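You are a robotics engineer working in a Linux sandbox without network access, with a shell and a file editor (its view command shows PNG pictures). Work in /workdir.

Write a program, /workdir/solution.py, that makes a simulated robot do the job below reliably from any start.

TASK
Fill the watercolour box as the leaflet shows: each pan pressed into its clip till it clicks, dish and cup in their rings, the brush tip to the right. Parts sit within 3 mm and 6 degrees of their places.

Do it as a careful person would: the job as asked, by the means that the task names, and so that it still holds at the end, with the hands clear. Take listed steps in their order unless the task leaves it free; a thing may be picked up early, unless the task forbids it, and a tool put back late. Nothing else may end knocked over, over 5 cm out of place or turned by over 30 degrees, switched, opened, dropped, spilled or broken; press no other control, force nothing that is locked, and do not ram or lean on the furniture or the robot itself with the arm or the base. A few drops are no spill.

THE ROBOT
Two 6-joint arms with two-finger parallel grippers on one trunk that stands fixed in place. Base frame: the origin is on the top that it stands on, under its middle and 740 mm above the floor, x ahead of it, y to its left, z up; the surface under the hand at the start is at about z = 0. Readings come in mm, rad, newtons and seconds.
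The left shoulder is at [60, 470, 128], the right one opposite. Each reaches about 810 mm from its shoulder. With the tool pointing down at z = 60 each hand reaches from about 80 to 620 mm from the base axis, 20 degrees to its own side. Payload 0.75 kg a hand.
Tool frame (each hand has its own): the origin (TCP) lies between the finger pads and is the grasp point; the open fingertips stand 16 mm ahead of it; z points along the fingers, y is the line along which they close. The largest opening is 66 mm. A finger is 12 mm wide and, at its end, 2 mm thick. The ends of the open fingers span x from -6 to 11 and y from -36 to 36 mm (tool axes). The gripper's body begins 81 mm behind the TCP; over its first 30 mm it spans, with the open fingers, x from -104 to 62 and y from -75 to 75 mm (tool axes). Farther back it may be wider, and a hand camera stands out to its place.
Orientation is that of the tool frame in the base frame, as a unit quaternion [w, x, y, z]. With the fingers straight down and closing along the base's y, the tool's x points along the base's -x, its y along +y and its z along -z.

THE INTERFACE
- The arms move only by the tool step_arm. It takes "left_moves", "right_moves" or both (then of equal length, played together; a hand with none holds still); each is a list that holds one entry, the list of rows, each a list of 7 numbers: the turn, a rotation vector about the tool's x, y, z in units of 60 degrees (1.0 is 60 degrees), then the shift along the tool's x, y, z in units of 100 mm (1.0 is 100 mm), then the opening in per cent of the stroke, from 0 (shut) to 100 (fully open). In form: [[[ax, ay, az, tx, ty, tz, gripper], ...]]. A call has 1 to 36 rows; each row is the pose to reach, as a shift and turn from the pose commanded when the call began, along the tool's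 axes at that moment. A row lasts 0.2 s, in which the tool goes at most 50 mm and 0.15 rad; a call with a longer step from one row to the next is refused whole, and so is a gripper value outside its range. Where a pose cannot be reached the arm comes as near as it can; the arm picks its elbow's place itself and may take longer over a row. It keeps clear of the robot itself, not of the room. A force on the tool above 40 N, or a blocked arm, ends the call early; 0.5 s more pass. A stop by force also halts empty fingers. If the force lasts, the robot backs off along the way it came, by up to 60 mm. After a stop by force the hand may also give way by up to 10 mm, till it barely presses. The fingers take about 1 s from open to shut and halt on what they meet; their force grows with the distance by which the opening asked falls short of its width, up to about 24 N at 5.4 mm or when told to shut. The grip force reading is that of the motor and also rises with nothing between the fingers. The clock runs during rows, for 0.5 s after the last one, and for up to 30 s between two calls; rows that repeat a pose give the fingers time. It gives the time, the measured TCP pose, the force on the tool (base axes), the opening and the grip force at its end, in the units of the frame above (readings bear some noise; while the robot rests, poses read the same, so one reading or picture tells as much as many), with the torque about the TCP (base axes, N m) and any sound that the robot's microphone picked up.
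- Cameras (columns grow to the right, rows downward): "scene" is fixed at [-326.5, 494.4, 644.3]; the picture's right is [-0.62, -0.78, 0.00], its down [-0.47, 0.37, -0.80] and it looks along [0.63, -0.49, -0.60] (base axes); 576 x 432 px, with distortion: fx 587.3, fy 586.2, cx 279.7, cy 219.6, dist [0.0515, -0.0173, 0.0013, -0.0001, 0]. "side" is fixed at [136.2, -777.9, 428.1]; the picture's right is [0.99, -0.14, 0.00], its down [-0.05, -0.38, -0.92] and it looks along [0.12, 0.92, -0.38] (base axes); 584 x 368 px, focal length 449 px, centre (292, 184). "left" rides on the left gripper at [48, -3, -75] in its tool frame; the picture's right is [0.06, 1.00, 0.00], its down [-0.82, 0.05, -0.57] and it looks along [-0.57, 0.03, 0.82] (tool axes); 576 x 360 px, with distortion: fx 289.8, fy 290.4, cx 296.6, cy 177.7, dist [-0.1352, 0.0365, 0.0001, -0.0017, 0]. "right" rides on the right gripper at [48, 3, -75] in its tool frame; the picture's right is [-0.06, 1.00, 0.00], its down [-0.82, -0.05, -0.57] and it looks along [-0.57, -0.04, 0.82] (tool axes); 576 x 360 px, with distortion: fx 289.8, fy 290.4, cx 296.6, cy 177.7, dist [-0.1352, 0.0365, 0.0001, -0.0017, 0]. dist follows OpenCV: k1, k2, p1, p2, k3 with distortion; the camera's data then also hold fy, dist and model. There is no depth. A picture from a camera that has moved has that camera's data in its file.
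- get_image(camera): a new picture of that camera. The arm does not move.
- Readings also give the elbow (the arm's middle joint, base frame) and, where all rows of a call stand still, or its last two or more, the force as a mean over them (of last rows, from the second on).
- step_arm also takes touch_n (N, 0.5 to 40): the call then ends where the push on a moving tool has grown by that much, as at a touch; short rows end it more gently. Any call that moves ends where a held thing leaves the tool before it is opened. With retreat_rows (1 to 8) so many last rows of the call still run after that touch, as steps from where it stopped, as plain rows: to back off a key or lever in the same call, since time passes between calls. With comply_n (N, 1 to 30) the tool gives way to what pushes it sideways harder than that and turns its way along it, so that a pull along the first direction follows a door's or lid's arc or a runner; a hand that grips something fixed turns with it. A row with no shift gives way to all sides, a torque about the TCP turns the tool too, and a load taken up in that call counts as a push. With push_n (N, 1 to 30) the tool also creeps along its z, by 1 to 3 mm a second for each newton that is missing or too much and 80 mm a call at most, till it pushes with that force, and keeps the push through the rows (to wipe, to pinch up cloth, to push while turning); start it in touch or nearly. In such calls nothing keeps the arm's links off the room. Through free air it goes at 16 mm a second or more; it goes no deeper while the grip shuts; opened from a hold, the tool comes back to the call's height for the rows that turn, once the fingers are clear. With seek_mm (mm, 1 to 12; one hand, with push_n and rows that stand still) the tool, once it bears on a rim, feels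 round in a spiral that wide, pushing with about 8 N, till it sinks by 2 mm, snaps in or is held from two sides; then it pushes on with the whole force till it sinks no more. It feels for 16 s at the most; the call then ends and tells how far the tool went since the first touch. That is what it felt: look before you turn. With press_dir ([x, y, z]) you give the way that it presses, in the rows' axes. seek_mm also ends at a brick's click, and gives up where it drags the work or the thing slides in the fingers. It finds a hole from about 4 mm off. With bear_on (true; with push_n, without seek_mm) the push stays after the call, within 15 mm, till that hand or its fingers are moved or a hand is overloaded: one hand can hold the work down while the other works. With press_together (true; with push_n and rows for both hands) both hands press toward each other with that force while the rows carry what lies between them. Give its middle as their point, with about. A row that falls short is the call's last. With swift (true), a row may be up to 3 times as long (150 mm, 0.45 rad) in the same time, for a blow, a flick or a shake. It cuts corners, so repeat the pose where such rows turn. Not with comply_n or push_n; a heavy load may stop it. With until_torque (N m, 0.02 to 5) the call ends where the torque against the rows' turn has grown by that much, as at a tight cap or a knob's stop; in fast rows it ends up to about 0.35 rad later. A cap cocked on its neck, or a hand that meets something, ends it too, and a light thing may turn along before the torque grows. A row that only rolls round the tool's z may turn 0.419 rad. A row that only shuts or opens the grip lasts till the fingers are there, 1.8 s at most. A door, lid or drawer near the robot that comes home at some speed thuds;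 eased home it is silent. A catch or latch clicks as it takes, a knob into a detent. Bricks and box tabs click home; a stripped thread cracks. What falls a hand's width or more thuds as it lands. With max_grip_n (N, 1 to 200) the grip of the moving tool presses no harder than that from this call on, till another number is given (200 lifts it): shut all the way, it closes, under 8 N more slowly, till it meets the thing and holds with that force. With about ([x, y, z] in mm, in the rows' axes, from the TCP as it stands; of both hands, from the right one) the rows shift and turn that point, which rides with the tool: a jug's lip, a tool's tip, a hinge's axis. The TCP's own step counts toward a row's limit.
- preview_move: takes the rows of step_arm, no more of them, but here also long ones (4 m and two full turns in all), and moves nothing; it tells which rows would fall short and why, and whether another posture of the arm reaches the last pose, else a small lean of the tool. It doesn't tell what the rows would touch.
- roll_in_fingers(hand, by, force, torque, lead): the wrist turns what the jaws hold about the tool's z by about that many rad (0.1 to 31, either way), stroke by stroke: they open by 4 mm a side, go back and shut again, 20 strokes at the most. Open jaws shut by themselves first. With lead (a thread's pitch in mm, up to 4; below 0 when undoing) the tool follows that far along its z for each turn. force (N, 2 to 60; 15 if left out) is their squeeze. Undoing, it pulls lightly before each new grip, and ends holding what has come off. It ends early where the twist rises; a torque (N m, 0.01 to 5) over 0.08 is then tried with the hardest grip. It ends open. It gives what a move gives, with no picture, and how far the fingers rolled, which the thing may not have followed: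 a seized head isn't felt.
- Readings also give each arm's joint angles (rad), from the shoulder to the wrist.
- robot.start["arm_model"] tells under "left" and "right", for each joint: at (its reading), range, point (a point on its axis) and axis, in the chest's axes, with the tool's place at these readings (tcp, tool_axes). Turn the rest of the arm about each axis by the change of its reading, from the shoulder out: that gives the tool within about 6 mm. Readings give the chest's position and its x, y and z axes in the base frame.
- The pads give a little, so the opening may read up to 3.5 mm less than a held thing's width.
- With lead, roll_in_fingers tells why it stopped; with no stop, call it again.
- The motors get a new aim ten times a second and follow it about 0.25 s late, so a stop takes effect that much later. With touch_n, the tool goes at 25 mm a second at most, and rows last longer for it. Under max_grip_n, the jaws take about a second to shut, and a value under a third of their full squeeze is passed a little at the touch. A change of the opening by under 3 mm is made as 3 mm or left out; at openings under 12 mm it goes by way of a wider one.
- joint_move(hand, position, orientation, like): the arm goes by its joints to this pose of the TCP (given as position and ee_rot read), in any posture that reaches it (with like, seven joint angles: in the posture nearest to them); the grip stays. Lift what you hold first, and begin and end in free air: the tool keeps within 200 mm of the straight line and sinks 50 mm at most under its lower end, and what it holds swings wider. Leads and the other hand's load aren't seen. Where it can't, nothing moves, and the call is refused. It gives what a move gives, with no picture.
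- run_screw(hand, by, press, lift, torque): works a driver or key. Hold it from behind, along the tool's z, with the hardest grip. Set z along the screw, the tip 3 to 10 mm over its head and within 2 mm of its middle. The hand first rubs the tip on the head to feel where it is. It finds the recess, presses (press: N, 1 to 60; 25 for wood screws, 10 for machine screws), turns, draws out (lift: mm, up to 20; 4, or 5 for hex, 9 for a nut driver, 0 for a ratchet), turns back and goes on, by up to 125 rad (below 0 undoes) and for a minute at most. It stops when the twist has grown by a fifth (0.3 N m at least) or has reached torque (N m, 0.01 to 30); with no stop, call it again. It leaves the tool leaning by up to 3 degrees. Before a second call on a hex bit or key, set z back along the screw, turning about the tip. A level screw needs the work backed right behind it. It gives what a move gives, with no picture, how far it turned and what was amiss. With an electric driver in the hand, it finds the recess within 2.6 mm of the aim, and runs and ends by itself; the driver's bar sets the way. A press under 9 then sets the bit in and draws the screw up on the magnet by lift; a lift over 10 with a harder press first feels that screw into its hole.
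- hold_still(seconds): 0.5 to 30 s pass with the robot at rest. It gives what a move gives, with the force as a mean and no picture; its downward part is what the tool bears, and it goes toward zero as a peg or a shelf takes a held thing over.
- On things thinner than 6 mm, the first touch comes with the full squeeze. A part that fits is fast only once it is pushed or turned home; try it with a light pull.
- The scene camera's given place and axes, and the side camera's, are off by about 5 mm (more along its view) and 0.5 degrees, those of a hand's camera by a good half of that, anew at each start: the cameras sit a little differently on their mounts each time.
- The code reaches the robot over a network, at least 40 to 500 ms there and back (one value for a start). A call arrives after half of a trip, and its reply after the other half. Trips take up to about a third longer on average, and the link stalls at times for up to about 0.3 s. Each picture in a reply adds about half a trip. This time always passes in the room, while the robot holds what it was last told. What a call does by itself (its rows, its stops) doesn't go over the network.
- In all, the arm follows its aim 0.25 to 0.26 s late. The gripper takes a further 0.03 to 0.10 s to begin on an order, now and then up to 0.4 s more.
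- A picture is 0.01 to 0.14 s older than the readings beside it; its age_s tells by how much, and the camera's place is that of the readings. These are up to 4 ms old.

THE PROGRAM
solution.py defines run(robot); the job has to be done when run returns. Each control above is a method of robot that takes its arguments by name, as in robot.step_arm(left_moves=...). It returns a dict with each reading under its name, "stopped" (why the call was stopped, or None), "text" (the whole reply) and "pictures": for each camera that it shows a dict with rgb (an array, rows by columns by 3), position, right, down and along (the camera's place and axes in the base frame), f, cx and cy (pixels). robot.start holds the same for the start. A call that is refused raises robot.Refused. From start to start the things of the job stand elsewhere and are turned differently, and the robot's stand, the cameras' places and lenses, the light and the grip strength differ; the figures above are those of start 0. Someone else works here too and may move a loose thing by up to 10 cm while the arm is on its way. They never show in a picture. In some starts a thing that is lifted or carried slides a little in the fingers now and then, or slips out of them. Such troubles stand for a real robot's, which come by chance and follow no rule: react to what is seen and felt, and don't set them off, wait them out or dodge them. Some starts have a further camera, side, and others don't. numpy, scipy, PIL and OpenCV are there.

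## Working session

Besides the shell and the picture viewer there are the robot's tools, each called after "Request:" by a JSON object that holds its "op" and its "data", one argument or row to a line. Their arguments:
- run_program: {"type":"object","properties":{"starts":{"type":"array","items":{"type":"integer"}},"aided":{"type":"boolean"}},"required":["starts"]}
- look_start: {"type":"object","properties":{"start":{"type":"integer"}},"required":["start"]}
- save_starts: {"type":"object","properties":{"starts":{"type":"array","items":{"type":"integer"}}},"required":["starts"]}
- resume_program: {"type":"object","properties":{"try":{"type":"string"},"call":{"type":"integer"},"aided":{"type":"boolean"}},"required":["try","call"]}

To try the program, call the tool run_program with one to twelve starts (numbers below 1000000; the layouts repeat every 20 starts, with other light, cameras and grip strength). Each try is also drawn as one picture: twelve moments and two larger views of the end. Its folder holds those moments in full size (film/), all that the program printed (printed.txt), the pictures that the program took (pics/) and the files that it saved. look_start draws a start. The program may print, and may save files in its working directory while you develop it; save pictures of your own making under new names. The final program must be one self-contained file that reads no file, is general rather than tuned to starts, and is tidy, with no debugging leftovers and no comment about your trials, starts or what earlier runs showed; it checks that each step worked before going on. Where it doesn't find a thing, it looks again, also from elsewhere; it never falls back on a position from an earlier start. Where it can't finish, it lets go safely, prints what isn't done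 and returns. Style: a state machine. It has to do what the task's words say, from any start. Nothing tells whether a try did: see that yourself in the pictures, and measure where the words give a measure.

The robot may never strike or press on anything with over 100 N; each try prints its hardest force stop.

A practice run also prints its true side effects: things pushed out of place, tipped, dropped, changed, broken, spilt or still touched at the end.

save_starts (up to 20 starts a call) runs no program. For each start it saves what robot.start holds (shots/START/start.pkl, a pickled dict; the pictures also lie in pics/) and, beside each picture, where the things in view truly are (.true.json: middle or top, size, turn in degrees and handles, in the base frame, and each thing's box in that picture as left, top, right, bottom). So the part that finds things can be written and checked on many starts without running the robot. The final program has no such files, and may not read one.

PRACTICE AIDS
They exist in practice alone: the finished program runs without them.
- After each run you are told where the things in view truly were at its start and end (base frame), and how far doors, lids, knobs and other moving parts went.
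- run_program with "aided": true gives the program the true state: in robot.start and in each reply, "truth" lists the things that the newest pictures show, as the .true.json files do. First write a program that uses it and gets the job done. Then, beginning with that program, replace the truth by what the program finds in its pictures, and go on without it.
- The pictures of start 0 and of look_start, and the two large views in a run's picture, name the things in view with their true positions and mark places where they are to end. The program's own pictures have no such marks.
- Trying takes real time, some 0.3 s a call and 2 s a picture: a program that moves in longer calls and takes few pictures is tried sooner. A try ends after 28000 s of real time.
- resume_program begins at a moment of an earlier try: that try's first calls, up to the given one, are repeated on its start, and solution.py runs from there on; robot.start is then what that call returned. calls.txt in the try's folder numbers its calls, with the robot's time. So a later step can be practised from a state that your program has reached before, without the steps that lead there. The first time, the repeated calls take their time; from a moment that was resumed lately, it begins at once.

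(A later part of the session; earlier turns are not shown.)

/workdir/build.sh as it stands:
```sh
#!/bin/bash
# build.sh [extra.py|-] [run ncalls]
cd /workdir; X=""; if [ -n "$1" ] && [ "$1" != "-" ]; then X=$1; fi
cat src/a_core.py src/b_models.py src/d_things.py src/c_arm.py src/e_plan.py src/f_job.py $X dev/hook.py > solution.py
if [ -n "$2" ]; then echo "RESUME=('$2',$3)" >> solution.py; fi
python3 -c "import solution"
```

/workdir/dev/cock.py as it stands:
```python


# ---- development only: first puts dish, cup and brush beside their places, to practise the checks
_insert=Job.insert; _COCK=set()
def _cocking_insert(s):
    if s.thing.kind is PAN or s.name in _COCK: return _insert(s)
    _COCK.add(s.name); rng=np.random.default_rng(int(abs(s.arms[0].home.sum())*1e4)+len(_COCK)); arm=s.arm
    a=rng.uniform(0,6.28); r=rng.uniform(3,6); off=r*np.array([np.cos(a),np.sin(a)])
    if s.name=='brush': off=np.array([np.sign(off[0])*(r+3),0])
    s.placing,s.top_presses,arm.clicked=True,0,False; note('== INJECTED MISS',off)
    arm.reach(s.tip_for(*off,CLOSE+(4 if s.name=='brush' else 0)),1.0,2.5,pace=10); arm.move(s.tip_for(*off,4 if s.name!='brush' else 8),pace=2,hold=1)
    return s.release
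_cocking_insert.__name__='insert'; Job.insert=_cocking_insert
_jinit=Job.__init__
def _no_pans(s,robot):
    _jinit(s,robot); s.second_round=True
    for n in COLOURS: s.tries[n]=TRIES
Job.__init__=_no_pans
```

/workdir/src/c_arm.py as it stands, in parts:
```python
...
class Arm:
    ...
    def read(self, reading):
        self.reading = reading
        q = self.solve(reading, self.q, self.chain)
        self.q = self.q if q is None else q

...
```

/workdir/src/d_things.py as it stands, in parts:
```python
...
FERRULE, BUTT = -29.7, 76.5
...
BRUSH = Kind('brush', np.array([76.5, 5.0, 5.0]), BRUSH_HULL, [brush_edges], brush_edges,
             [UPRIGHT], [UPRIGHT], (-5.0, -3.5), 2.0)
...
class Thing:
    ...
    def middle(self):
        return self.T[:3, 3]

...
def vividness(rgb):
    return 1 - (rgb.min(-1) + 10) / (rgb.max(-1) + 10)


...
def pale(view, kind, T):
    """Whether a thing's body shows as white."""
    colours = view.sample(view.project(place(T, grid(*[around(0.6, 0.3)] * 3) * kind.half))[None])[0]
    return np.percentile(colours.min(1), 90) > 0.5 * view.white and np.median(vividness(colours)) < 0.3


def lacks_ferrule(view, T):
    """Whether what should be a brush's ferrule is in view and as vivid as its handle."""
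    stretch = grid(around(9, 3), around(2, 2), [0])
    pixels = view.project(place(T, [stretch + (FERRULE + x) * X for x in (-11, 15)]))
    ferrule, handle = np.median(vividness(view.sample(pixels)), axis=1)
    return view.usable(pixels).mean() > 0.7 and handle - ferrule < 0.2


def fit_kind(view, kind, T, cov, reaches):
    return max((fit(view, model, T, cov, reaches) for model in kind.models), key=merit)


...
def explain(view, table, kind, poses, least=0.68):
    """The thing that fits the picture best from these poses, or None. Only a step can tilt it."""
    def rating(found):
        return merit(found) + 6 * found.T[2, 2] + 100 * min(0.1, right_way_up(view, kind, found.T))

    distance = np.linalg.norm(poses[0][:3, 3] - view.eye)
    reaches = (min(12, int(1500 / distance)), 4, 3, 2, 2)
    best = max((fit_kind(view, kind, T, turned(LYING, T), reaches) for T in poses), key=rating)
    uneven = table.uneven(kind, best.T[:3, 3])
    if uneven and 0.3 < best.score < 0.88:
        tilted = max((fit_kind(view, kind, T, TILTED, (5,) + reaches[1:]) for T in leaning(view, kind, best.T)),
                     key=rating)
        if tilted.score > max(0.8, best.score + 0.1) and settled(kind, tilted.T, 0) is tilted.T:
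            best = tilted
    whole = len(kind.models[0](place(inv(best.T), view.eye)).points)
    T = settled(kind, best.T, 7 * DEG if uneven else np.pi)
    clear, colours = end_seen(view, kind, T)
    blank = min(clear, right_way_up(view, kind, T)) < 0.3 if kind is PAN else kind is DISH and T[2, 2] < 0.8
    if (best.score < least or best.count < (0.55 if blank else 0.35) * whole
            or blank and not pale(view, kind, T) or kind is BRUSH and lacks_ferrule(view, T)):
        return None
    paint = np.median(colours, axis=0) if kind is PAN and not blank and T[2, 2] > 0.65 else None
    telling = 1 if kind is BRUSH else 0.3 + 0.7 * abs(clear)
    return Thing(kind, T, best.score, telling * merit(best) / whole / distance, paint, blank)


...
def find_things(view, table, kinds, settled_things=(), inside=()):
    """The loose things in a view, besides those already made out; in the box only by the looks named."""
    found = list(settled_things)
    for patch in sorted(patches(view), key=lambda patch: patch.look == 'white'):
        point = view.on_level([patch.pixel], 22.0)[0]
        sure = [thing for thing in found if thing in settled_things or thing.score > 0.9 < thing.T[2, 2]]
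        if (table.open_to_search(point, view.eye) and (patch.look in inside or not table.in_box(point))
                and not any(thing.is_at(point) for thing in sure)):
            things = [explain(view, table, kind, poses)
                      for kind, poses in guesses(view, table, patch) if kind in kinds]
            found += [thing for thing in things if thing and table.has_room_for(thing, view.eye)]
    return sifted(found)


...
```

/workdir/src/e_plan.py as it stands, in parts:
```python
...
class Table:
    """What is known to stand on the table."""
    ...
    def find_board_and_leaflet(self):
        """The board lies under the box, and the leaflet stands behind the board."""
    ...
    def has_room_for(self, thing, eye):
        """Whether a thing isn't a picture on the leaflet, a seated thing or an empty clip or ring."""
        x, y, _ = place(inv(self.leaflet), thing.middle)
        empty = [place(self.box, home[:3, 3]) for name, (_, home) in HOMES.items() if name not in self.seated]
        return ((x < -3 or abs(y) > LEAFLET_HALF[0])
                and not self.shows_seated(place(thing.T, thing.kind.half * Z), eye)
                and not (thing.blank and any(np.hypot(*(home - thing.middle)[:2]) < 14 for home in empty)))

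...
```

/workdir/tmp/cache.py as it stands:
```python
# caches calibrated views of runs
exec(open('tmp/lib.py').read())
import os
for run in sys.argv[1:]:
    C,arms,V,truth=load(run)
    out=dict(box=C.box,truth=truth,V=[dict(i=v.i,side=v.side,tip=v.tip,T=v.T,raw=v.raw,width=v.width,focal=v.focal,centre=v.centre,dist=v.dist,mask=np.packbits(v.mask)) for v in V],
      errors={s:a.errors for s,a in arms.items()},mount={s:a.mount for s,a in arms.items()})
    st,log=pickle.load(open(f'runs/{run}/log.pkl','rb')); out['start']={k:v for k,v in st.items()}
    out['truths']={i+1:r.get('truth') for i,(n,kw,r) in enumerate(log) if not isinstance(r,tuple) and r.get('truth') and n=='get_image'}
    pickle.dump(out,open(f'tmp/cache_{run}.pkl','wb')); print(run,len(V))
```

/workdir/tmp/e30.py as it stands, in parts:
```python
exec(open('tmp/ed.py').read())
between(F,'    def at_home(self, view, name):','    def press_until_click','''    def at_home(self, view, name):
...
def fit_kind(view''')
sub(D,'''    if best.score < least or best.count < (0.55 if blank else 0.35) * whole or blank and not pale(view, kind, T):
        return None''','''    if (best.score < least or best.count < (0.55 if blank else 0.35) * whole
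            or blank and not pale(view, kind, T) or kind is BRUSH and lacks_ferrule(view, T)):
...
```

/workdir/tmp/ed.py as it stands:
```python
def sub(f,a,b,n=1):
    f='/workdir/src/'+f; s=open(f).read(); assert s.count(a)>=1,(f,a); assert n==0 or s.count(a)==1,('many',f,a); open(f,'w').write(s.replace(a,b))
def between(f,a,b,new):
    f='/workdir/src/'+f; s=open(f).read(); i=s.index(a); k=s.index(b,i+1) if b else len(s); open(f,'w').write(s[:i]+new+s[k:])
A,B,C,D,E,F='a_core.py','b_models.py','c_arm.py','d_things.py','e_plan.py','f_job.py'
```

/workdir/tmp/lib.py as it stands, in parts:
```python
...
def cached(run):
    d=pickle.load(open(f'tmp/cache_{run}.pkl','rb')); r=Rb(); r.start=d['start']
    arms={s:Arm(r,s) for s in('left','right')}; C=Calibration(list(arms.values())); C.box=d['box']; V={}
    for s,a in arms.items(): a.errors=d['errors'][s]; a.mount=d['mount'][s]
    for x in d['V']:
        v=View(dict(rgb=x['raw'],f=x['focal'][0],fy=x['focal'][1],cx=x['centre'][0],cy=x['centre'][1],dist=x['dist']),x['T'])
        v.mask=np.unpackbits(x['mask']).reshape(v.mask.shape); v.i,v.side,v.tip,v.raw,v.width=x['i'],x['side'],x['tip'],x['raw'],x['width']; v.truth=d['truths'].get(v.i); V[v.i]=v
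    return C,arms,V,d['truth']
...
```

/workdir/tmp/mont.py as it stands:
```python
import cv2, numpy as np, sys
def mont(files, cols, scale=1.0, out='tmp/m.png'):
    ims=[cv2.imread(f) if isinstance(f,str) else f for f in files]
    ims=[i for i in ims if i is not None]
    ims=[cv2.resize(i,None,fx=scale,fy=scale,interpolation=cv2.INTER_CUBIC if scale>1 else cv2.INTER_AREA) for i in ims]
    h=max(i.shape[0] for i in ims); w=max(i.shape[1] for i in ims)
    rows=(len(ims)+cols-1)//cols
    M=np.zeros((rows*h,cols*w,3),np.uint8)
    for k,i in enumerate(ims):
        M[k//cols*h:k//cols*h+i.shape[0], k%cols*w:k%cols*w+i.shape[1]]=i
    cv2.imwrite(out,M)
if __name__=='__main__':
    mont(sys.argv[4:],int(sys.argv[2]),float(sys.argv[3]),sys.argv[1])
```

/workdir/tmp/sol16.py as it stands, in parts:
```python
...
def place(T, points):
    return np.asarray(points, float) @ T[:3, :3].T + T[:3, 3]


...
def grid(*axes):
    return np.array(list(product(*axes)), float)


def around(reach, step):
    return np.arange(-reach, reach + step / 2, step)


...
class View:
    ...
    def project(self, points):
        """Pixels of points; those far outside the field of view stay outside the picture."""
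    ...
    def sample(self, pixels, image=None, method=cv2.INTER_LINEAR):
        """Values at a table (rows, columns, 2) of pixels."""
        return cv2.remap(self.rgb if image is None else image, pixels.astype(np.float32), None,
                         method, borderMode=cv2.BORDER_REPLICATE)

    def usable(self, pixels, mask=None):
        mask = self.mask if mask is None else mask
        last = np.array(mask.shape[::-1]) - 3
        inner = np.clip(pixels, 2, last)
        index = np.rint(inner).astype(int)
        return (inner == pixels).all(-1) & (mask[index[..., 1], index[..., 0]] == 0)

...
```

```bash
cd /workdir && export OMP_NUM_THREADS=1 OPENBLAS_NUM_THREADS=1; cat > tmp/e31.py <<'EOF'
exec(open('tmp/ed.py').read())
between(D,'def lacks_ferrule','def fit_kind','''def shows_ferrule(view, T):
    """Whether a brush's ferrule is in view, and paler than its handle; a strip of wood has none."""
    stretch = grid(around(9, 3), around(2, 2), [0])
    pixels = view.project(place(T, [stretch + (FERRULE + x) * X for x in (-11, 15)]))
    ferrule, handle = np.median(vividness(view.sample(pixels)), axis=1)
    return view.usable(pixels).mean() > 0.7 and handle - ferrule > 0.2


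''')
sub(D,'''    if (best.score < least or best.count < (0.55 if blank else 0.35) * whole
            or blank and not pale(view, kind, T) or kind is BRUSH and lacks_ferrule(view, T)):
        return None''','''    if best.score < least or best.count < (0.55 if blank else 0.35) * whole or blank and not pale(view, kind, T):
        return None''')
sub(D,'''            found += [thing for thing in things if thing and table.has_room_for(thing, view.eye)]''','''            found += [thing for thing in things if thing and table.has_room_for(thing, view.eye)
                      and (thing.kind is not BRUSH or shows_ferrule(view, thing.T))]''')
EOF
python3 tmp/e31.py; cat > tmp/v14.py <<'EOF'
exec(open('tmp/lib.py').read())
import glob
for f in sorted(glob.glob('tmp/cache_01[4567]*.pkl'))[int(sys.argv[1])::2]:
    run=f[10:-4]
    C,arms,V,truth=cached(run); tb=Table(C); tb.views=[v for k,v in V.items() if k<=56][2:]; tb.find_board_and_leaflet()
    t=[t for t in truth if 'brush' in t['name']][0]
    print(run,t['centre'],[(i,[tuple(f.middle.round().astype(int).tolist()) for f in find_things(v,tb,[BRUSH])]) for i,v in V.items() if 20<=i<=29],flush=True)
EOF
(python3 tmp/v14.py 0 > tmp/r1a.txt 2>&1 &); python3 tmp/v14.py 1 > tmp/r1b.txt 2>&1; sleep 8; sort tmp/r1a.txt tmp/r1b.txt | cut -c1-200
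```

```text
014_start13 [225.0, -297.0, 23.0] [(20, []), (22, [(227, -300, 17)]), (24, [(223, -298, 23)]), (26, [(222, -297, 23)]), (28, [])]
014_start15 [225.0, -297.0, 23.0] [(20, []), (22, []), (24, []), (26, [(225, -299, 23)]), (28, [])]
014_start17 [176.0, -246.0, 23.0] [(20, []), (22, [(176, -246, 17)]), (24, [(174, -246, 17)]), (26, []), (28, [])]
014_start18 [226.0, -296.0, 23.0] [(20, []), (22, [(230, -299, 23)]), (24, []), (26, [(228, -297, 23)]), (28, [])]
014_start4 [126.0, -246.0, 23.0] [(20, []), (22, [(125, -244, 17)]), (24, [(123, -243, 23)]), (26, []), (28, [])]
014_start5 [226.0, -296.0, 23.0] [(20, []), (22, [(233, -297, 17)]), (24, [(230, -297, 17)]), (26, [(228, -296, 23)]), (28, [])]
014_start6 [225.0, -347.0, 23.0] [(20, []), (22, []), (24, []), (26, [(228, -349, 23)]), (28, [])]
014_start8 [225.0, -297.0, 23.0] [(20, []), (22, []), (24, [(236, -294, 23)]), (26, [(234, -294, 23)]), (28, [])]
015_start1 [226.0, -296.0, 23.0] [(20, []), (22, [(227, -298, 23)]), (24, []), (26, [(226, -296, 23)]), (28, [])]
015_start10 [226.0, -296.0, 23.0] [(20, []), (22, []), (24, [(226, -298, 23)]), (26, [(226, -298, 23)]), (28, [])]
015_start13 [225.0, -297.0, 23.0] [(20, []), (22, [(217, -295, 34)]), (24, [(224, -297, 23)]), (26, [(223, -297, 23)]), (28, [])]
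015_start15 [225.0, -297.0, 23.0] [(20, []), (22, []), (24, [(228, -301, 17)]), (26, [(226, -300, 23)]), (28, [])]
015_start17 [176.0, -246.0, 23.0] [(20, []), (22, [(176, -246, 17)]), (24, [(173, -246, 23)]), (26, []), (28, [])]
015_start18 [226.0, -296.0, 23.0] [(20, []), (22, [(234, -299, 17)]), (24, []), (26, [(228, -298, 23)]), (28, [])]
015_start2 [226.0, -296.0, 23.0] [(20, []), (22, [(230, -296, 23)]), (24, [(231, -296, 17)]), (26, [(229, -295, 23)]), (28, [])]
015_start3 [226.0, -346.0, 23.0] [(20, []), (22, [(232, -348, 23)]), (24, []), (26, [(230, -347, 23)]), (28, [])]
015_start5 [226.0, -296.0, 23.0] [(20, []), (22, [(232, -297, 17)]), (24, [(229, -297, 17)]), (26, [(227, -296, 23)]), (28, [])]
015_start7 [225.0, -247.0, 23.0] [(20, []), (22, [(224, -246, 23)]), (24, [(225, -246, 17)]), (26, [(224, -246, 23)]), (28, [])]
015_start8 [225.0, -297.0, 23.0] [(20, []), (22, []), (24, [(235, -293, 23)]), (26, [(235, -293, 23)]), (28, [])]
015_start9 [226.0, -296.0, 23.0] [(20, []), (22, [(230, -295, 23)]), (24, [(231, -296, 17)]), (26, [(229, -295, 23)]), (28, [])]
016_start11 [226.0, -296.0, 23.0] [(20, []), (22, [(234, -298, 17)]), (24, []), (26, [(230, -296, 23)]), (28, [])]
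016_start12 [175.0, -247.0, 23.0] [(20, []), (22, [(185, -245, 23)]), (24, [(184, -244, 23)]), (26, []), (28, [])]
016_start16 [226.0, -296.0, 23.0] [(20, []), (22, []), (24, []), (26, [(228, -299, 17)]), (28, [])]
016_start19 [226.0, -296.0, 23.0] [(20, []), (22, []), (24, []), (26, [(225, -295, 23)]), (28, [])]
016_start28 [225.0, -297.0, 23.0] [(20, []), (22, []), (24, [(236, -294, 23)]), (26, [(235, -294, 23)]), (28, [])]
017_start12 [175.0, -247.0, 23.0] [(20, []), (22, []), (24, [(185, -245, 23)]), (26, []), (28, [])]
017_start27 [226.0, -246.0, 23.0] [(20, []), (22, []), (24, [(227, -247, 17)]), (26, [(225, -246, 23)]), (28, [])]
017_start35 [226.0, -296.0, 23.0] [(20, []), (22, [(227, -298, 23)]), (24, []), (26, [(225, -298, 23)]), (28, [])]
017_start38 [225.0, -297.0, 23.0] [(20, []), (22, [(228, -298, 23)]), (24, [(230, -299, 17)]), (26, [(228, -299, 23)]), (28, [])]
017_start44 [126.0, -246.0, 23.0] [(20, []), (22, [(124, -243, 23)]), (24, [(123, -242, 23)]), (26, []), (28, [])]
017_start51 [226.0, -296.0, 23.0] [(20, []), (22, [(230, -298, 23)]), (24, []), (26, [(229, -297, 23)]), (28, [])]
017_start66 [226.0, -346.0, 23.0] [(20, []), (22, [(233, -351, 17)]), (24, []), (26, [(227, -349, 23)]), (28, [])]
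```

```bash
cd /workdir && ./build.sh dev/cock.py
```

```text
(no output)
```

Request:
{"op": "run_program", "data": {
  "starts": [12,27,35,38,44,51,66,73],
  "aided": true
}}

```text
start 12: the program ran to its end; ended at 456 s after 197 calls; force stops 0; side effects: none; picture: runs/018_start12/film.png
truly, at the start (base frame, mm): porcelain mixing dish middle [365.0, -151.0, 20.0], turned -176.0 degrees; copper water cup middle [271.0, -328.0, 29.0], turned -5.0 degrees; pocket brush middle [175.0, -247.0, 23.0], turned -90.0 degrees; paint pan middle [255.0, 211.0, 18.0], turned -86.0 degrees; paint pan middle [185.0, 263.0, 18.0], turned -88.0 degrees; paint pan middle [365.0, 46.0, 18.0], turned 48.0 degrees; paint pan middle [185.0, 159.0, 18.0], turned -85.0 degrees; paint pan middle [323.0, 278.0, 18.0], turned 35.0 degrees; paint pan middle [364.0, 181.0, 18.0], turned -10.0 degrees; paint pan middle [185.0, 315.0, 18.0], turned -95.0 degrees; paint pan middle [262.0, 247.0, 18.0], turned -94.0 degrees; paint pan middle [185.0, 211.0, 18.0], turned -92.0 degrees; paint pan middle [255.0, 159.0, 18.0], turned -90.0 degrees; enamel paint box middle [245.0, 10.0, 20.0], turned -90.0 degrees; watercolour ware board middle [270.0, 10.0, 12.0], turned -90.0 degrees; watercolour box leaflet middle [536.0, -20.0, 133.0], turned -89.0 degrees
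truly, at the end (base frame, mm): porcelain mixing dish middle [288.0, -63.0, 24.0], turned -176.0 degrees; copper water cup middle [227.0, -63.0, 33.0], turned 122.0 degrees; pocket brush middle [190.0, 27.0, 27.0], turned -90.0 degrees; paint pan middle [255.0, 211.0, 18.0], turned -86.0 degrees; paint pan middle [185.0, 263.0, 18.0], turned -88.0 degrees; paint pan middle [365.0, 46.0, 18.0], turned 48.0 degrees; paint pan middle [185.0, 159.0, 18.0], turned -85.0 degrees; paint pan middle [323.0, 278.0, 18.0], turned 35.0 degrees; paint pan middle [364.0, 181.0, 18.0], turned -10.0 degrees; paint pan middle [185.0, 315.0, 18.0], turned -95.0 degrees; paint pan middle [262.0, 247.0, 18.0], turned -94.0 degrees; paint pan middle [185.0, 211.0, 18.0], turned -92.0 degrees; paint pan middle [255.0, 159.0, 18.0], turned -90.0 degrees
dish: it is not seated yet
cup: it is not seated yet
Not done: yellow, orange, red, pink, violet, blue, teal, green, brown, black

start 27: the program ran to its end; ended at 585 s after 263 calls; force stops 0; side effects: none; picture: runs/018_start27/film.png
truly, at the start (base frame, mm): porcelain mixing dish middle [394.0, -165.0, 20.0], turned 167.0 degrees; copper water cup middle [407.0, -302.0, 29.0], turned -30.0 degrees; pocket brush middle [226.0, -246.0, 23.0], turned -90.0 degrees; paint pan middle [261.0, 177.0, 18.0], turned -6.0 degrees; paint pan middle [135.0, 292.0, 6.0], turned 119.0 degrees; paint pan middle [375.0, 159.0, 18.0], turned -95.0 degrees; paint pan middle [162.0, 150.0, 6.0], turned 55.0 degrees; paint pan middle [397.0, 355.0, 18.0], turned 31.0 degrees; paint pan middle [375.0, 211.0, 18.0], turned -91.0 degrees; paint pan middle [249.0, 397.0, 6.0], turned 129.0 degrees; paint pan middle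 [305.0, 263.0, 18.0], turned -93.0 degrees; paint pan middle [199.0, 234.0, 18.0], turned 100.0 degrees; paint pan middle [305.0, 159.0, 18.0], turned -90.0 degrees; enamel paint box middle [295.0, 10.0, 20.0], turned -90.0 degrees; watercolour ware board middle [320.0, 10.0, 12.0], turned -90.0 degrees; watercolour box leaflet middle [605.0, -3.0, 133.0], turned -93.0 degrees
truly, at the end (base frame, mm): porcelain mixing dish middle [337.0, -64.0, 24.0], turned -173.0 degrees; copper water cup middle [277.0, -65.0, 33.0], turned -43.0 degrees; pocket brush middle [240.0, 26.0, 27.0], turned -90.0 degrees; paint pan middle [261.0, 177.0, 18.0], turned -6.0 degrees; paint pan middle [135.0, 292.0, 6.0], turned 119.0 degrees; paint pan middle [375.0, 159.0, 18.0], turned -95.0 degrees; paint pan middle [162.0, 150.0, 6.0], turned 55.0 degrees; paint pan middle [397.0, 355.0, 18.0], turned 31.0 degrees; paint pan middle [375.0, 211.0, 18.0], turned -91.0 degrees; paint pan middle [249.0, 397.0, 6.0], turned 129.0 degrees; paint pan middle [305.0, 263.0, 18.0], turned -93.0 degrees; paint pan middle [199.0, 234.0, 18.0], turned 100.0 degrees; paint pan middle [305.0, 159.0, 18.0], turned -90.0 degrees
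dish: it is not seated yet
cup: it is not seated yet
brush: it is not seated yet
Not done: yellow, orange, red, pink, violet, blue, teal, green, brown, black, cup

start 35: the program ran to its end; ended at 401 s after 189 calls; force stops 0; side effects: none; picture: runs/018_start35/film.png
truly, at the start (base frame, mm): porcelain mixing dish middle [441.0, -184.0, 20.0], turned -117.0 degrees; copper water cup middle [434.0, -328.0, 29.0], turned 111.0 degrees; pocket brush middle [226.0, -296.0, 23.0], turned -90.0 degrees; paint pan middle [287.0, 177.0, 18.0], turned 93.0 degrees; paint pan middle [202.0, 223.0, 18.0], turned 3.0 degrees; paint pan middle [375.0, 109.0, 18.0], turned -95.0 degrees; paint pan middle [235.0, 109.0, 18.0], turned -85.0 degrees; paint pan middle [339.0, 338.0, 10.0], turned 92.0 degrees; paint pan middle [438.0, 168.0, 18.0], turned 18.0 degrees; paint pan middle [225.0, 335.0, 6.0], turned -172.0 degrees; paint pan middle [288.0, 243.0, 18.0], turned 37.0 degrees; paint pan middle [235.0, 161.0, 18.0], turned -92.0 degrees; paint pan middle [305.0, 109.0, 18.0], turned -90.0 degrees; enamel paint box middle [295.0, -40.0, 20.0], turned -90.0 degrees; watercolour ware board middle [320.0, -40.0, 12.0], turned -90.0 degrees; watercolour box leaflet middle [604.0, -21.0, 133.0], turned -89.0 degrees
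truly, at the end (base frame, mm): porcelain mixing dish middle [338.0, -113.0, 24.0], turned -108.0 degrees; copper water cup middle [277.0, -113.0, 33.0], turned 48.0 degrees; pocket brush middle [240.0, -22.0, 27.0], turned -90.0 degrees; paint pan middle [287.0, 177.0, 18.0], turned 93.0 degrees; paint pan middle [202.0, 223.0, 18.0], turned 3.0 degrees; paint pan middle [375.0, 109.0, 18.0], turned -95.0 degrees; paint pan middle [235.0, 109.0, 18.0], turned -85.0 degrees; paint pan middle [339.0, 338.0, 10.0], turned 92.0 degrees; paint pan middle [438.0, 168.0, 18.0], turned 18.0 degrees; paint pan middle [225.0, 335.0, 6.0], turned -172.0 degrees; paint pan middle [288.0, 243.0, 18.0], turned 37.0 degrees; paint pan middle [235.0, 161.0, 18.0], turned -92.0 degrees; paint pan middle [305.0, 109.0, 18.0], turned -90.0 degrees; enamel paint box middle [295.0, -40.0, 20.0], turned -90.0 degrees; watercolour ware board middle [320.0, -40.0, 12.0], turned -90.0 degrees
dish: it is not seated yet
cup: it is not seated yet
Not done: yellow, orange, red, pink, violet, blue, teal, green, brown, black

start 38: the program ran to its end; ended at 442 s after 223 calls; force stops 0; side effects: none; picture: runs/018_start38/film.png
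truly, at the start (base frame, mm): porcelain mixing dish middle [384.0, -244.0, 20.0], turned 51.0 degrees; copper water cup middle [390.0, -317.0, 29.0], turned 73.0 degrees; pocket brush middle [225.0, -297.0, 23.0], turned -90.0 degrees; paint pan middle [283.0, 187.0, 18.0], turned -103.0 degrees; paint pan middle [181.0, 218.0, 18.0], turned -118.0 degrees; paint pan middle [404.0, 58.0, 18.0], turned -72.0 degrees; paint pan middle [161.0, 118.0, 6.0], turned -75.0 degrees; paint pan middle [397.0, 262.0, 18.0], turned -27.0 degrees; paint pan middle [399.0, 171.0, 18.0], turned -119.0 degrees; paint pan middle [255.0, 327.0, 11.0], turned 38.0 degrees; paint pan middle [331.0, 216.0, 18.0], turned -179.0 degrees; paint pan middle [191.0, 174.0, 18.0], turned -124.0 degrees; paint pan middle [277.0, 99.0, 18.0], turned 96.0 degrees; enamel paint box middle [295.0, -40.0, 20.0], turned -90.0 degrees; watercolour ware board middle [320.0, -40.0, 12.0], turned -90.0 degrees; watercolour box leaflet middle [596.0, -70.0, 133.0], turned -92.0 degrees
truly, at the end (base frame, mm): porcelain mixing dish middle [338.0, -113.0, 24.0], turned 53.0 degrees; copper water cup middle [278.0, -113.0, 33.0], turned 95.0 degrees; pocket brush middle [242.0, -20.0, 27.0], turned -90.0 degrees; paint pan middle [283.0, 187.0, 18.0], turned -103.0 degrees; paint pan middle [181.0, 218.0, 18.0], turned -118.0 degrees; paint pan middle [404.0, 58.0, 18.0], turned -71.0 degrees; paint pan middle [161.0, 118.0, 6.0], turned -75.0 degrees; paint pan middle [397.0, 262.0, 18.0], turned -27.0 degrees; paint pan middle [399.0, 171.0, 18.0], turned -119.0 degrees; paint pan middle [256.0, 330.0, 6.0], turned 36.0 degrees; paint pan middle [331.0, 216.0, 18.0], turned -179.0 degrees; paint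 pan middle [191.0, 174.0, 18.0], turned -124.0 degrees; paint pan middle [277.0, 99.0, 18.0], turned 96.0 degrees; enamel paint box middle [296.0, -40.0, 20.0], turned -90.0 degrees; watercolour ware board middle [320.0, -40.0, 12.0], turned -90.0 degrees
dish: it is not seated yet
cup: it is not seated yet
brush: it is not seated yet
Not done: yellow, orange, red, pink, violet, blue, teal, green, brown, black

start 44: the program ran to its end; ended at 437 s after 206 calls; force stops 0; side effects: none; picture: runs/018_start44/film.png
truly, at the start (base frame, mm): porcelain mixing dish middle [309.0, -170.0, 20.0], turned -110.0 degrees; copper water cup middle [218.0, -251.0, 29.0], turned 77.0 degrees; pocket brush middle [126.0, -246.0, 23.0], turned -90.0 degrees; paint pan middle [267.0, 195.0, 18.0], turned -137.0 degrees; paint pan middle [50.0, 266.0, 6.0], turned -164.0 degrees; paint pan middle [306.0, 102.0, 18.0], turned -23.0 degrees; paint pan middle [83.0, 174.0, 18.0], turned 160.0 degrees; paint pan middle [305.0, 347.0, 18.0], turned 136.0 degrees; paint pan middle [337.0, 218.0, 18.0], turned -43.0 degrees; paint pan middle [140.0, 330.0, 18.0], turned -122.0 degrees; paint pan middle [227.0, 271.0, 18.0], turned -81.0 degrees; paint pan middle [135.0, 211.0, 18.0], turned -92.0 degrees; paint pan middle [206.0, 175.0, 18.0], turned 22.0 degrees; watercolour ware board middle [220.0, 10.0, 12.0], turned -90.0 degrees; enamel paint box middle [195.0, 10.0, 20.0], turned -90.0 degrees; watercolour box leaflet middle [507.0, -68.0, 133.0], turned -89.0 degrees
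truly, at the end (base frame, mm): porcelain mixing dish middle [237.0, -63.0, 24.0], turned -53.0 degrees; copper water cup middle [177.0, -62.0, 33.0], turned -53.0 degrees; pocket brush middle [140.0, 26.0, 27.0], turned -90.0 degrees; paint pan middle [267.0, 195.0, 18.0], turned -137.0 degrees; paint pan middle [50.0, 266.0, 6.0], turned -164.0 degrees; paint pan middle [306.0, 102.0, 18.0], turned -23.0 degrees; paint pan middle [83.0, 174.0, 18.0], turned 160.0 degrees; paint pan middle [305.0, 347.0, 18.0], turned 136.0 degrees; paint pan middle [337.0, 218.0, 18.0], turned -43.0 degrees; paint pan middle [140.0, 330.0, 18.0], turned -122.0 degrees; paint pan middle [227.0, 271.0, 18.0], turned -81.0 degrees; paint pan middle [135.0, 211.0, 18.0], turned -92.0 degrees; paint pan middle [206.0, 175.0, 18.0], turned 22.0 degrees
dish: it is not seated yet
cup: it is not seated yet
Not done: yellow, orange, red, pink, violet, blue, teal, green, brown, black

start 51: the program ran to its end; ended at 596 s after 239 calls; force stops 0; side effects: none; picture: runs/018_start51/film.png
truly, at the start (base frame, mm): porcelain mixing dish middle [360.0, -237.0, 20.0], turned -128.0 degrees; copper water cup middle [411.0, -342.0, 29.0], turned -164.0 degrees; pocket brush middle [226.0, -296.0, 23.0], turned -90.0 degrees; paint pan middle [305.0, 161.0, 18.0], turned -86.0 degrees; paint pan middle [238.0, 228.0, 18.0], turned 79.0 degrees; paint pan middle [408.0, 2.0, 18.0], turned 34.0 degrees; paint pan middle [210.0, 114.0, 18.0], turned -132.0 degrees; paint pan middle [336.0, 256.0, 18.0], turned 42.0 degrees; paint pan middle [455.0, 143.0, 18.0], turned 27.0 degrees; paint pan middle [235.0, 265.0, 18.0], turned -95.0 degrees; paint pan middle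 [305.0, 213.0, 18.0], turned -93.0 degrees; paint pan middle [235.0, 161.0, 18.0], turned -92.0 degrees; paint pan middle [321.0, 96.0, 18.0], turned 116.0 degrees; enamel paint box middle [295.0, -40.0, 20.0], turned -90.0 degrees; watercolour ware board middle [320.0, -40.0, 12.0], turned -90.0 degrees; watercolour box leaflet middle [590.0, -38.0, 133.0], turned -88.0 degrees
truly, at the end (base frame, mm): porcelain mixing dish middle [337.0, -113.0, 24.0], turned -120.0 degrees; copper water cup middle [277.0, -113.0, 33.0], turned -6.0 degrees; pocket brush middle [240.0, -21.0, 27.0], turned -90.0 degrees; paint pan middle [305.0, 161.0, 18.0], turned -86.0 degrees; paint pan middle [238.0, 228.0, 18.0], turned 79.0 degrees; paint pan middle [408.0, 2.0, 18.0], turned 34.0 degrees; paint pan middle [210.0, 114.0, 18.0], turned -132.0 degrees; paint pan middle [336.0, 256.0, 18.0], turned 42.0 degrees; paint pan middle [455.0, 143.0, 18.0], turned 27.0 degrees; paint pan middle [235.0, 265.0, 18.0], turned -95.0 degrees; paint pan middle [305.0, 213.0, 18.0], turned -93.0 degrees; paint pan middle [235.0, 161.0, 18.0], turned -92.0 degrees; paint pan middle [321.0, 96.0, 18.0], turned 116.0 degrees; enamel paint box middle [295.0, -40.0, 20.0], turned -90.0 degrees; watercolour ware board middle [320.0, -40.0, 12.0], turned -90.0 degrees
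dish: it is not seated yet
cup: it is not seated yet
Not done: yellow, orange, red, pink, violet, blue, teal, green, brown, black

start 66: the program ran to its end; ended at 598 s after 248 calls; force stops 0; side effects: none; picture: runs/018_start66/film.png
truly, at the start (base frame, mm): porcelain mixing dish middle [399.0, -275.0, 20.0], turned -98.0 degrees; copper water cup middle [374.0, -378.0, 29.0], turned 37.0 degrees; pocket brush middle [226.0, -346.0, 23.0], turned -90.0 degrees; paint pan middle [305.0, 111.0, 18.0], turned -86.0 degrees; paint pan middle [134.0, 134.0, 6.0], turned -62.0 degrees; paint pan middle [352.0, 50.0, 18.0], turned 55.0 degrees; paint pan middle [184.0, 27.0, 18.0], turned 50.0 degrees; paint pan middle [340.0, 225.0, 18.0], turned 29.0 degrees; paint pan middle [367.0, 99.0, 18.0], turned 86.0 degrees; paint pan middle [152.0, 244.0, 10.0], turned 141.0 degrees; paint pan middle [305.0, 163.0, 18.0], turned -93.0 degrees; paint pan middle [146.0, 77.0, 6.0], turned 52.0 degrees; paint pan middle [305.0, 59.0, 18.0], turned -90.0 degrees; enamel paint box middle [295.0, -90.0, 20.0], turned -90.0 degrees; watercolour ware board middle [320.0, -90.0, 12.0], turned -90.0 degrees; watercolour box leaflet middle [580.0, -78.0, 133.0], turned -91.0 degrees
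truly, at the end (base frame, mm): porcelain mixing dish middle [338.0, -163.0, 24.0], turned -38.0 degrees; copper water cup middle [278.0, -164.0, 33.0], turned 42.0 degrees; pocket brush middle [241.0, -75.0, 27.0], turned -89.0 degrees; paint pan middle [305.0, 111.0, 18.0], turned -86.0 degrees; paint pan middle [134.0, 134.0, 6.0], turned -62.0 degrees; paint pan middle [352.0, 50.0, 18.0], turned 55.0 degrees; paint pan middle [184.0, 27.0, 18.0], turned 50.0 degrees; paint pan middle [340.0, 225.0, 18.0], turned 29.0 degrees; paint pan middle [367.0, 99.0, 18.0], turned 86.0 degrees; paint pan middle [152.0, 244.0, 10.0], turned 141.0 degrees; paint pan middle [305.0, 163.0, 18.0], turned -93.0 degrees; paint pan middle [146.0, 77.0, 6.0], turned 52.0 degrees; paint pan middle [305.0, 59.0, 18.0], turned -90.0 degrees; enamel paint box middle [296.0, -91.0, 20.0], turned -90.0 degrees; watercolour ware board middle [320.0, -90.0, 12.0], turned -90.0 degrees
dish: it is not seated yet
cup: it is not seated yet
brush: it is not seated yet
Not done: yellow, orange, red, pink, violet, blue, teal, green, brown, black, cup

start 73: the program ran to its end; ended at 486 s after 224 calls; force stops 0; side effects: none; picture: runs/018_start73/film.png
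truly, at the start (base frame, mm): porcelain mixing dish middle [430.0, -157.0, 20.0], turned 144.0 degrees; copper water cup middle [347.0, -279.0, 29.0], turned 106.0 degrees; pocket brush middle [226.0, -296.0, 23.0], turned -90.0 degrees; paint pan middle [305.0, 161.0, 18.0], turned -86.0 degrees; paint pan middle [126.0, 207.0, 6.0], turned -141.0 degrees; paint pan middle [366.0, 114.0, 18.0], turned 96.0 degrees; paint pan middle [153.0, 50.0, 10.0], turned 48.0 degrees; paint pan middle [375.0, 265.0, 18.0], turned -94.0 degrees; paint pan middle [375.0, 161.0, 18.0], turned -91.0 degrees; paint pan middle [174.0, 290.0, 14.0], turned -53.0 degrees; paint pan middle [292.0, 207.0, 18.0], turned -43.0 degrees; paint pan middle [189.0, 154.0, 18.0], turned 8.0 degrees; paint pan middle [275.0, 109.0, 18.0], turned -120.0 degrees; enamel paint box middle [295.0, -40.0, 20.0], turned -90.0 degrees; watercolour ware board middle [320.0, -40.0, 12.0], turned -90.0 degrees; watercolour box leaflet middle [587.0, -92.0, 133.0], turned -92.0 degrees
truly, at the end (base frame, mm): porcelain mixing dish middle [337.0, -113.0, 24.0], turned 58.0 degrees; copper water cup middle [277.0, -114.0, 36.0], turned 113.0 degrees; pocket brush middle [240.0, -22.0, 27.0], turned -90.0 degrees; paint pan middle [305.0, 161.0, 18.0], turned -86.0 degrees; paint pan middle [126.0, 207.0, 6.0], turned -141.0 degrees; paint pan middle [366.0, 114.0, 18.0], turned 96.0 degrees; paint pan middle [153.0, 50.0, 10.0], turned 48.0 degrees; paint pan middle [375.0, 265.0, 18.0], turned -94.0 degrees; paint pan middle [375.0, 161.0, 18.0], turned -91.0 degrees; paint pan middle [173.0, 290.0, 14.0], turned -53.0 degrees; paint pan middle [292.0, 207.0, 18.0], turned -43.0 degrees; paint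 pan middle [189.0, 154.0, 18.0], turned 8.0 degrees; paint pan middle [275.0, 109.0, 18.0], turned -120.0 degrees; enamel paint box middle [295.0, -40.0, 20.0], turned -90.0 degrees; watercolour ware board middle [320.0, -40.0, 12.0], turned -90.0 degrees
dish: it is not seated yet
cup: it is not seated yet
brush: it is not seated yet
Not done: yellow, orange, red, pink, violet, blue, teal, green, brown, black, cup
```

```bash
cd /workdir; cat tmp/dbg.sh; for r in 27 66 73; do echo == $r; cat runs/018_start$r/printed.txt | sort | uniq -c; grep -E "home|INJ|TROUBLE|plan |== (examine|survey|set_down|inspect)|saw cup|tri" runs/018_start$r/dbg.txt | awk -F'[][ ]' '$2>85' | cut -c1-150 | sed 's/  */ /g' | head -70; done
```

```text
#!/bin/bash
# dbg.sh run from to : compact log
awk -v a=$2 -v b=$3 '{n=substr($1,2)+0; if(n>=a&&n<=b) print}' runs/$1/dbg.txt | grep -vE "${4:-reach|text:|saw pan.*\]$}" | sed -E 's/ t=[0-9.]+\]/]/; s/ +/ /g; s/\[ /[/g' | cut -c1-190
== 27
      1 Not done: yellow, orange, red, pink, violet, blue, teal, green, brown, black, cup
      1 brush: it is not seated yet
      1 cup: it is not seated yet
      1 dish: it is not seated yet
[100 t=210.0] home dish [-0.49 0.39 -0.1 -0.02 0.37 0. ] 0.81 144
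[102 t=214.5] home dish [-1.11 0.31 -0.37 0.18 -0.07 0. ] 0.72 129
[102 t=214.5] plan right [ 412.02 -317.72 28.7 -0. -0. 172. ] pick [ 0.31 -0.13 -0.94] hold [ -1.27 0. 3.49 -116.41 116.41 
[104 t=219.1] saw cup [ 405.36 -301.15 28.82 0. 0. 171.97] 0.88 None
[104 t=219.1] plan right [ 405.36 -301.15 28.82 0. 0. 171.97] pick [ 0.31 -0.13 -0.94] hold [ -1.27 0. 3.49 -116.41 116.41 
[106 t=222.2] saw cup [ 405.12 -301.34 28.83 0. 0. 171.96] 0.78 None
[113 t=231.6] == INJECTED MISS [-4.72 -0.72]
[122 t=243.8] home cup [ 3.11 -0.52 1.6 -1.36 9.5 -0. ] 0.61 103
[124 t=248.7] home cup [ 1.5 -0.64 1.67 -0.11 14.98 0. ] 0.89 80
[124 t=248.7] saw cup [282.47 -61.52 34.95 -6.51 -21.76 58.65] 0.93 None
[124 t=248.7] == examine cup
[127 t=260.3] plan right [282.47 -61.52 34.95 -6.51 -21.76 58.65] pick [ 0.12 0.02 -0.99] hold [ -0. -0. -5. 178.47 -0. 23.5 ] 48.0
[129 t=271.1] saw cup [290.67 -62.26 43.15 -24.43 -58.88 44.48] 0.88 None
[129 t=271.1] plan right [290.67 -62.26 43.15 -24.43 -58.88 44.48] pick [ 0.45 -0.01 -0.89] hold [ -0. 0. -5. 0. 145.01 0. ] 48.0
[131 t=278.0] == survey cup
[143 t=302.1] saw cup [275.92 -64.14 33.1 -0. -0. 79.09] 0.71 None
[143 t=302.1] == examine cup
[145 t=308.4] plan right [275.92 -64.14 33.1 -0. -0. 79.09] pick [ 0.07 0.05 -1. ] hold [ 0. -0. -5. 179.84 -0. -7.85] 48.0
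[147 t=319.4] == survey cup
[184 t=396.5] == survey cup
[201 t=460.9] saw cup [276.45 -64.15 32.84 -0. -0. 82.97] 0.71 None
[201 t=460.9] == examine cup
[203 t=468.5] saw cup [276.22 -63.59 33.86 -0. -0. 78.04] 0.67 None
[203 t=468.5] == examine brush
[205 t=476.0] plan right [ 226.49 -246.22 18.64 -0. 0. 91.34] pick [-0.01 0.34 -0.94] hold [ 1.13 0. -3.09 177.28 -0. 31.26
[207 t=481.5] tri [ 223.91 -245.45 22.25 -0. -0. 89.63]
[213 t=490.6] == INJECTED MISS [-7.91 0. ]
[225 t=506.4] home brush [ 2.74 0.47 1.66 0.03 -0.44 1.03] 0.19 34
[227 t=511.2] home brush [ 0.49 1.89 1.37 0. -0.31 -0.84] 0.48 87
[227 t=511.2] == examine brush
[230 t=519.9] plan right [220.45 29.27 25.51 0. -0. 86.61] pick [-0.01 -0.17 -0.98] hold [ 0.72 0. -4.07 0. 170.01 0. ] 25.0
[232 t=525.9] tri [223.62 28.4 21.04 -0. 0. 89.5 ]
[232 t=525.9] plan right [223.62 28.4 21.04 -0. 0. 89.5 ] pick [ 0. 0.34 -0.94] hold [ 0.61 0. -1.68 177.28 -0. 31.26] 25.0
[235 t=535.7] tri [224.02 28.34 20.45 -0. -0. 89.33]
[235 t=535.7] plan right [224.02 28.34 20.45 -0. -0. 89.33] pick [-0. -0.17 -0.98] hold [ 0.46 0. -2.59 0. 170.01 0. ] 25.0
[238 t=544.9] tri [223.64 28.48 21. -0. 0. 89.51]
[256 t=569.0] home brush [ 0.28 0.38 1.8 0. -1.84 0.42] 0.85 142
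[258 t=573.8] home brush [ 0.71 0.12 -0.3 -0. 0.06 0.01] 0.9 163
[258 t=573.8] == inspect brush
[260 t=578.0] home dish [-0.01 0.25 0.07 -0.26 -0.04 -0. ] 0.69 122
[262 t=580.4] home brush [ 0.44 -0.18 0.11 0.01 -0.22 0.05] 0.91 160
== 66
      1 Not done: yellow, orange, red, pink, violet, blue, teal, green, brown, black, cup
      1 brush: it is not seated yet
      1 cup: it is not seated yet
      1 dish: it is not seated yet
[99 t=228.5] home dish [ 0.59 -0. 0.19 -0.2 -0.04 -0. ] 0.74 132
[101 t=233.2] home dish [ 0.02 0.09 -0.54 -0.16 -0.17 0. ] 0.74 131
[101 t=233.2] plan right [ 374.4 -381.6 28.89 0. 0. 103.62] pick [ 0.29 -0.18 -0.94] hold [ -1.27 0. 3.49 -116.41 116.41 
[103 t=237.7] saw cup [ 375.49 -381.34 28.76 0. 0. 103.65] 0.77 None
[109 t=247.5] == INJECTED MISS [-1.84 3.93]
[118 t=260.1] home cup [ 2.65 -1.11 0.65 7.38 3.56 -0. ] 0.86 77
[120 t=265.2] home cup [ 0.97 -2.22 1.73 4.75 8.52 -0. ] 0.87 78
[120 t=265.2] saw cup [ 282.37 -167.51 33.69 0. 0. 59.26] 0.99 None
[120 t=265.2] == examine cup
[123 t=275.9] saw cup [ 283.24 -167.31 32.97 -0. -0. 63.6 ] 0.64 None
[123 t=275.9] plan right [ 283.24 -167.31 32.97 -0. -0. 63.6 ] pick [ 0.07 -0.06 -1. ] hold [ 0. -0. -5. 179.84 -0. -7.85
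[125 t=283.9] saw cup [ 291.59 -178.85 42.14 -63.65 -14.63 46.45] 0.94 None
[125 t=283.9] tri [ 291.59 -178.85 42.14 -63.65 -14.63 46.45]
[125 t=283.9] plan right [ 291.59 -178.85 42.14 -63.65 -14.63 46.45] pick [ 0.31 -0.36 -0.88] hold [ -0. 0. -5. 107.29 107.29 33.83
[127 t=291.2] == survey cup
[164 t=374.8] == survey cup
[176 t=424.6] saw cup [ 282.8 -181.59 40.87 -45.74 40.12 78.72] 0.89 None
[176 t=424.6] == examine cup
[178 t=433.4] plan right [ 282.8 -181.59 40.87 -45.74 40.12 78.72] pick [ 0.07 -0.35 -0.93] hold [ -0. 0. -5. 171.68 -0. 54.13
[180 t=446.6] == survey cup
[192 t=474.7] saw cup [ 282.08 -176.47 32.3 0.36 90.01 -0.36] 0.69 None
[192 t=474.7] == examine cup
[195 t=487.6] plan right [ 282.08 -176.47 32.3 0.36 90.01 -0.36] pick [-0.71 0.01 -0.71] hold [ 0. -0. -5. -100.85 -100.85 
[198 t=503.6] saw cup [ 280.03 -165.47 33.19 -0. 0. 0.12] 0.96 None
[198 t=503.6] == examine brush
[200 t=510.1] plan right [ 227.76 -347.54 23.03 -0. -0. 89.47] pick [-0. -0.34 -0.94] hold [ 1.13 0. -3.09 0. 160.01 0. 
[202 t=516.5] tri [ 227.44 -347.73 23.46 -0. 0. 89.66]
[208 t=525.1] == INJECTED MISS [-7.45 0. ]
[217 t=536.1] home brush [ 1.24 0.42 1.6 -0. -1.05 0.61] 0.2 34
[219 t=541.1] home brush [ 1.84 1.67 0.94 0. 0.06 -0.32] 0.35 63
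[219 t=541.1] == examine brush
[222 t=550.5] plan right [230.22 -74.13 22.28 0. 0. 89.67] pick [-0. -0.34 -0.94] hold [ 1.13 0. -3.09 0. 160.01 0. ] 25.0
[224 t=557.5] tri [230.47 -74.22 21.98 -0. -0. 90.04]
[241 t=582.1] home brush [-1.21 -0.99 -0.31 0.02 -0.24 0.57] 0.97 163
[243 t=587.2] home brush [-1.2 -0.66 0. -0.02 -0.37 0.38] 0.93 170
[243 t=587.2] == inspect brush
[245 t=591.7] home dish [ 0.5 -0.15 0.32 -0.3 -0.04 -0. ] 0.73 130
[247 t=594.3] home brush [-1.57 -0.44 1.61 0.01 -2.18 1.18] 0.85 147
== 73
      1 Not done: yellow, orange, red, pink, violet, blue, teal, green, brown, black, cup
      1 brush: it is not seated yet
      1 cup: it is not seated yet
      1 dish: it is not seated yet
[98 t=221.7] home dish [-0.32 0.02 0.05 0.1 0.03 -0. ] 0.84 149
[100 t=226.5] home dish [-0.78 -0.05 -0.04 0.21 -0.14 0. ] 0.72 129
[100 t=226.5] plan right [ 342.04 -277.37 28.64 -0. -0. 176.42] pick [ 0.28 -0.19 -0.94] hold [ -1.27 0. 3.49 -116.41 116.41 
[102 t=230.5] saw cup [ 344.56 -280.37 28.76 0. -0. 176.39] 0.59 None
[108 t=240.5] == INJECTED MISS [-0.05 -5.78]
[119 t=255.0] home cup [ 0.73 3.18 0.93 -11.34 -2.73 -0. ] 0.62 105
[121 t=260.2] home cup [ -1.09 2.58 0.78 -10.31 5.02 -0. ] 0.61 103
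[121 t=260.2] saw cup [ 273.63 -105.25 44.29 26.16 -33.34 136.31] 0.92 None
[121 t=260.2] == examine cup
[124 t=269.8] plan right [ 273.63 -105.25 44.29 26.16 -33.34 136.31] pick [ 0.07 -0.11 -0.99] hold [ 0. 0. -5. 169.16 -0. -61.57
[126 t=282.1] == survey cup
[138 t=305.6] saw cup [ 275.22 -114.7 33.68 0. -0. 82.65] 0.69 None
[138 t=305.6] == examine cup
[140 t=309.7] plan right [ 275.22 -114.7 33.68 0. -0. 82.65] pick [ 0.03 0.08 -1. ] hold [ 0. -0. -5. 179.84 -0. -7.85
[142 t=320.6] == survey cup
[154 t=346.5] saw cup [ 275.71 -114.9 33.87 0. -0. 89.27] 0.76 None
[154 t=346.5] == examine cup
[156 t=350.8] plan right [ 275.71 -114.9 33.87 0. -0. 89.27] pick [ 0.02 0.08 -1. ] hold [ 0. -0. -5. 179.84 -0. -7.85
[158 t=362.1] == survey cup
[170 t=390.7] saw cup [ 274.03 -120.75 35.48 -18.64 25.07 80.61] 0.92 None
[170 t=390.7] == examine cup
[172 t=394.9] == examine brush
[174 t=403.3] plan right [ 223.16 -296.52 22.84 -0. 0. 89.76] pick [-0. -0.34 -0.94] hold [ 1.13 0. -3.09 0. 160.01 0. 
[176 t=408.5] tri [ 222.95 -296.51 23.15 -0. 0. 89.82]
[182 t=417.1] == INJECTED MISS [-8.77 0. ]
[192 t=429.1] home brush [-0.2 -1.59 2.19 0.02 -1.57 0.53] 0.27 46
[194 t=434.1] home brush [ 2.05 -1.47 -0.44 -0. 0.18 -1.5 ] 0.26 43
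[194 t=434.1] == examine brush
[197 t=443.4] plan right [234.58 -25.8 29.69 -0. 0. 92.25] pick [ 0.01 -0.34 -0.94] hold [ 1.13 0. -3.09 0. 160.01 0. ] 25.0
[199 t=449.1] tri [231.52 -24.86 33.64 0. -0. 89.67]
[217 t=469.7] home brush [ 0.41 -0.44 1.96 0.01 -1.84 0.5 ] 0.87 145
[219 t=474.6] home brush [ 1.03 -0.44 -0.7 -0.02 -0.02 0.03] 0.95 166
[219 t=474.6] == inspect brush
[221 t=479.2] home dish [-0.39 -0.01 0.1 0.13 -0.04 -0. ] 0.82 146
[223 t=481.8] home brush [ 0.74 -0.95 0.28 0.01 -0.1 0.02] 0.98 164
```

```bash
cd /workdir && export OMP_NUM_THREADS=1 OPENBLAS_NUM_THREADS=1; cat tmp/show2.py | head -20; python3 tmp/show2.py tmp/o.png 3 1 0,0,576,360 018_start27:127 018_start27:129 018_start27:131 018_start27:145 018_start27:147 018_start73:126 018_start73:140 018_start73:142 018_start66:127; (python3 tmp/cache.py 018_start27 018_start66 &) ; python3 tmp/cache.py 018_start73 018_start51; sleep 5
```

```text
import sys,pickle,cv2,numpy as np
sys.path.insert(0,'tmp'); from mont import mont
# show2 out cols scale x0,y0,x1,y1 run:call...
x0,y0,x1,y1=map(int,sys.argv[4].split(',')); ims=[]; L={}
for a in sys.argv[5:]:
    if ':' in a: run,a=a.split(':')
    if run not in L: L[run]=pickle.load(open(f'runs/{run}/log.pkl','rb'))[1]
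    n,kw,r=L[run][int(a)-1]; assert n=='get_image',(a,n)
    im=np.ascontiguousarray(r['pictures'][kw['camera']]['rgb'][y0:y1,x0:x1,::-1]); im=cv2.resize(im,None,fx=float(sys.argv[3]),fy=float(sys.argv[3]),interpolation=cv2.INTER_CUBIC); cv2.putText(im,run[-7:]+':'+a,(5,20),0,0.6,(0,255,255),2); ims.append(im)
mont(ims,int(sys.argv[2]),1.0,sys.argv[1])
018_start73 81
018_start51 82
018_start27 98
018_start66 93
```

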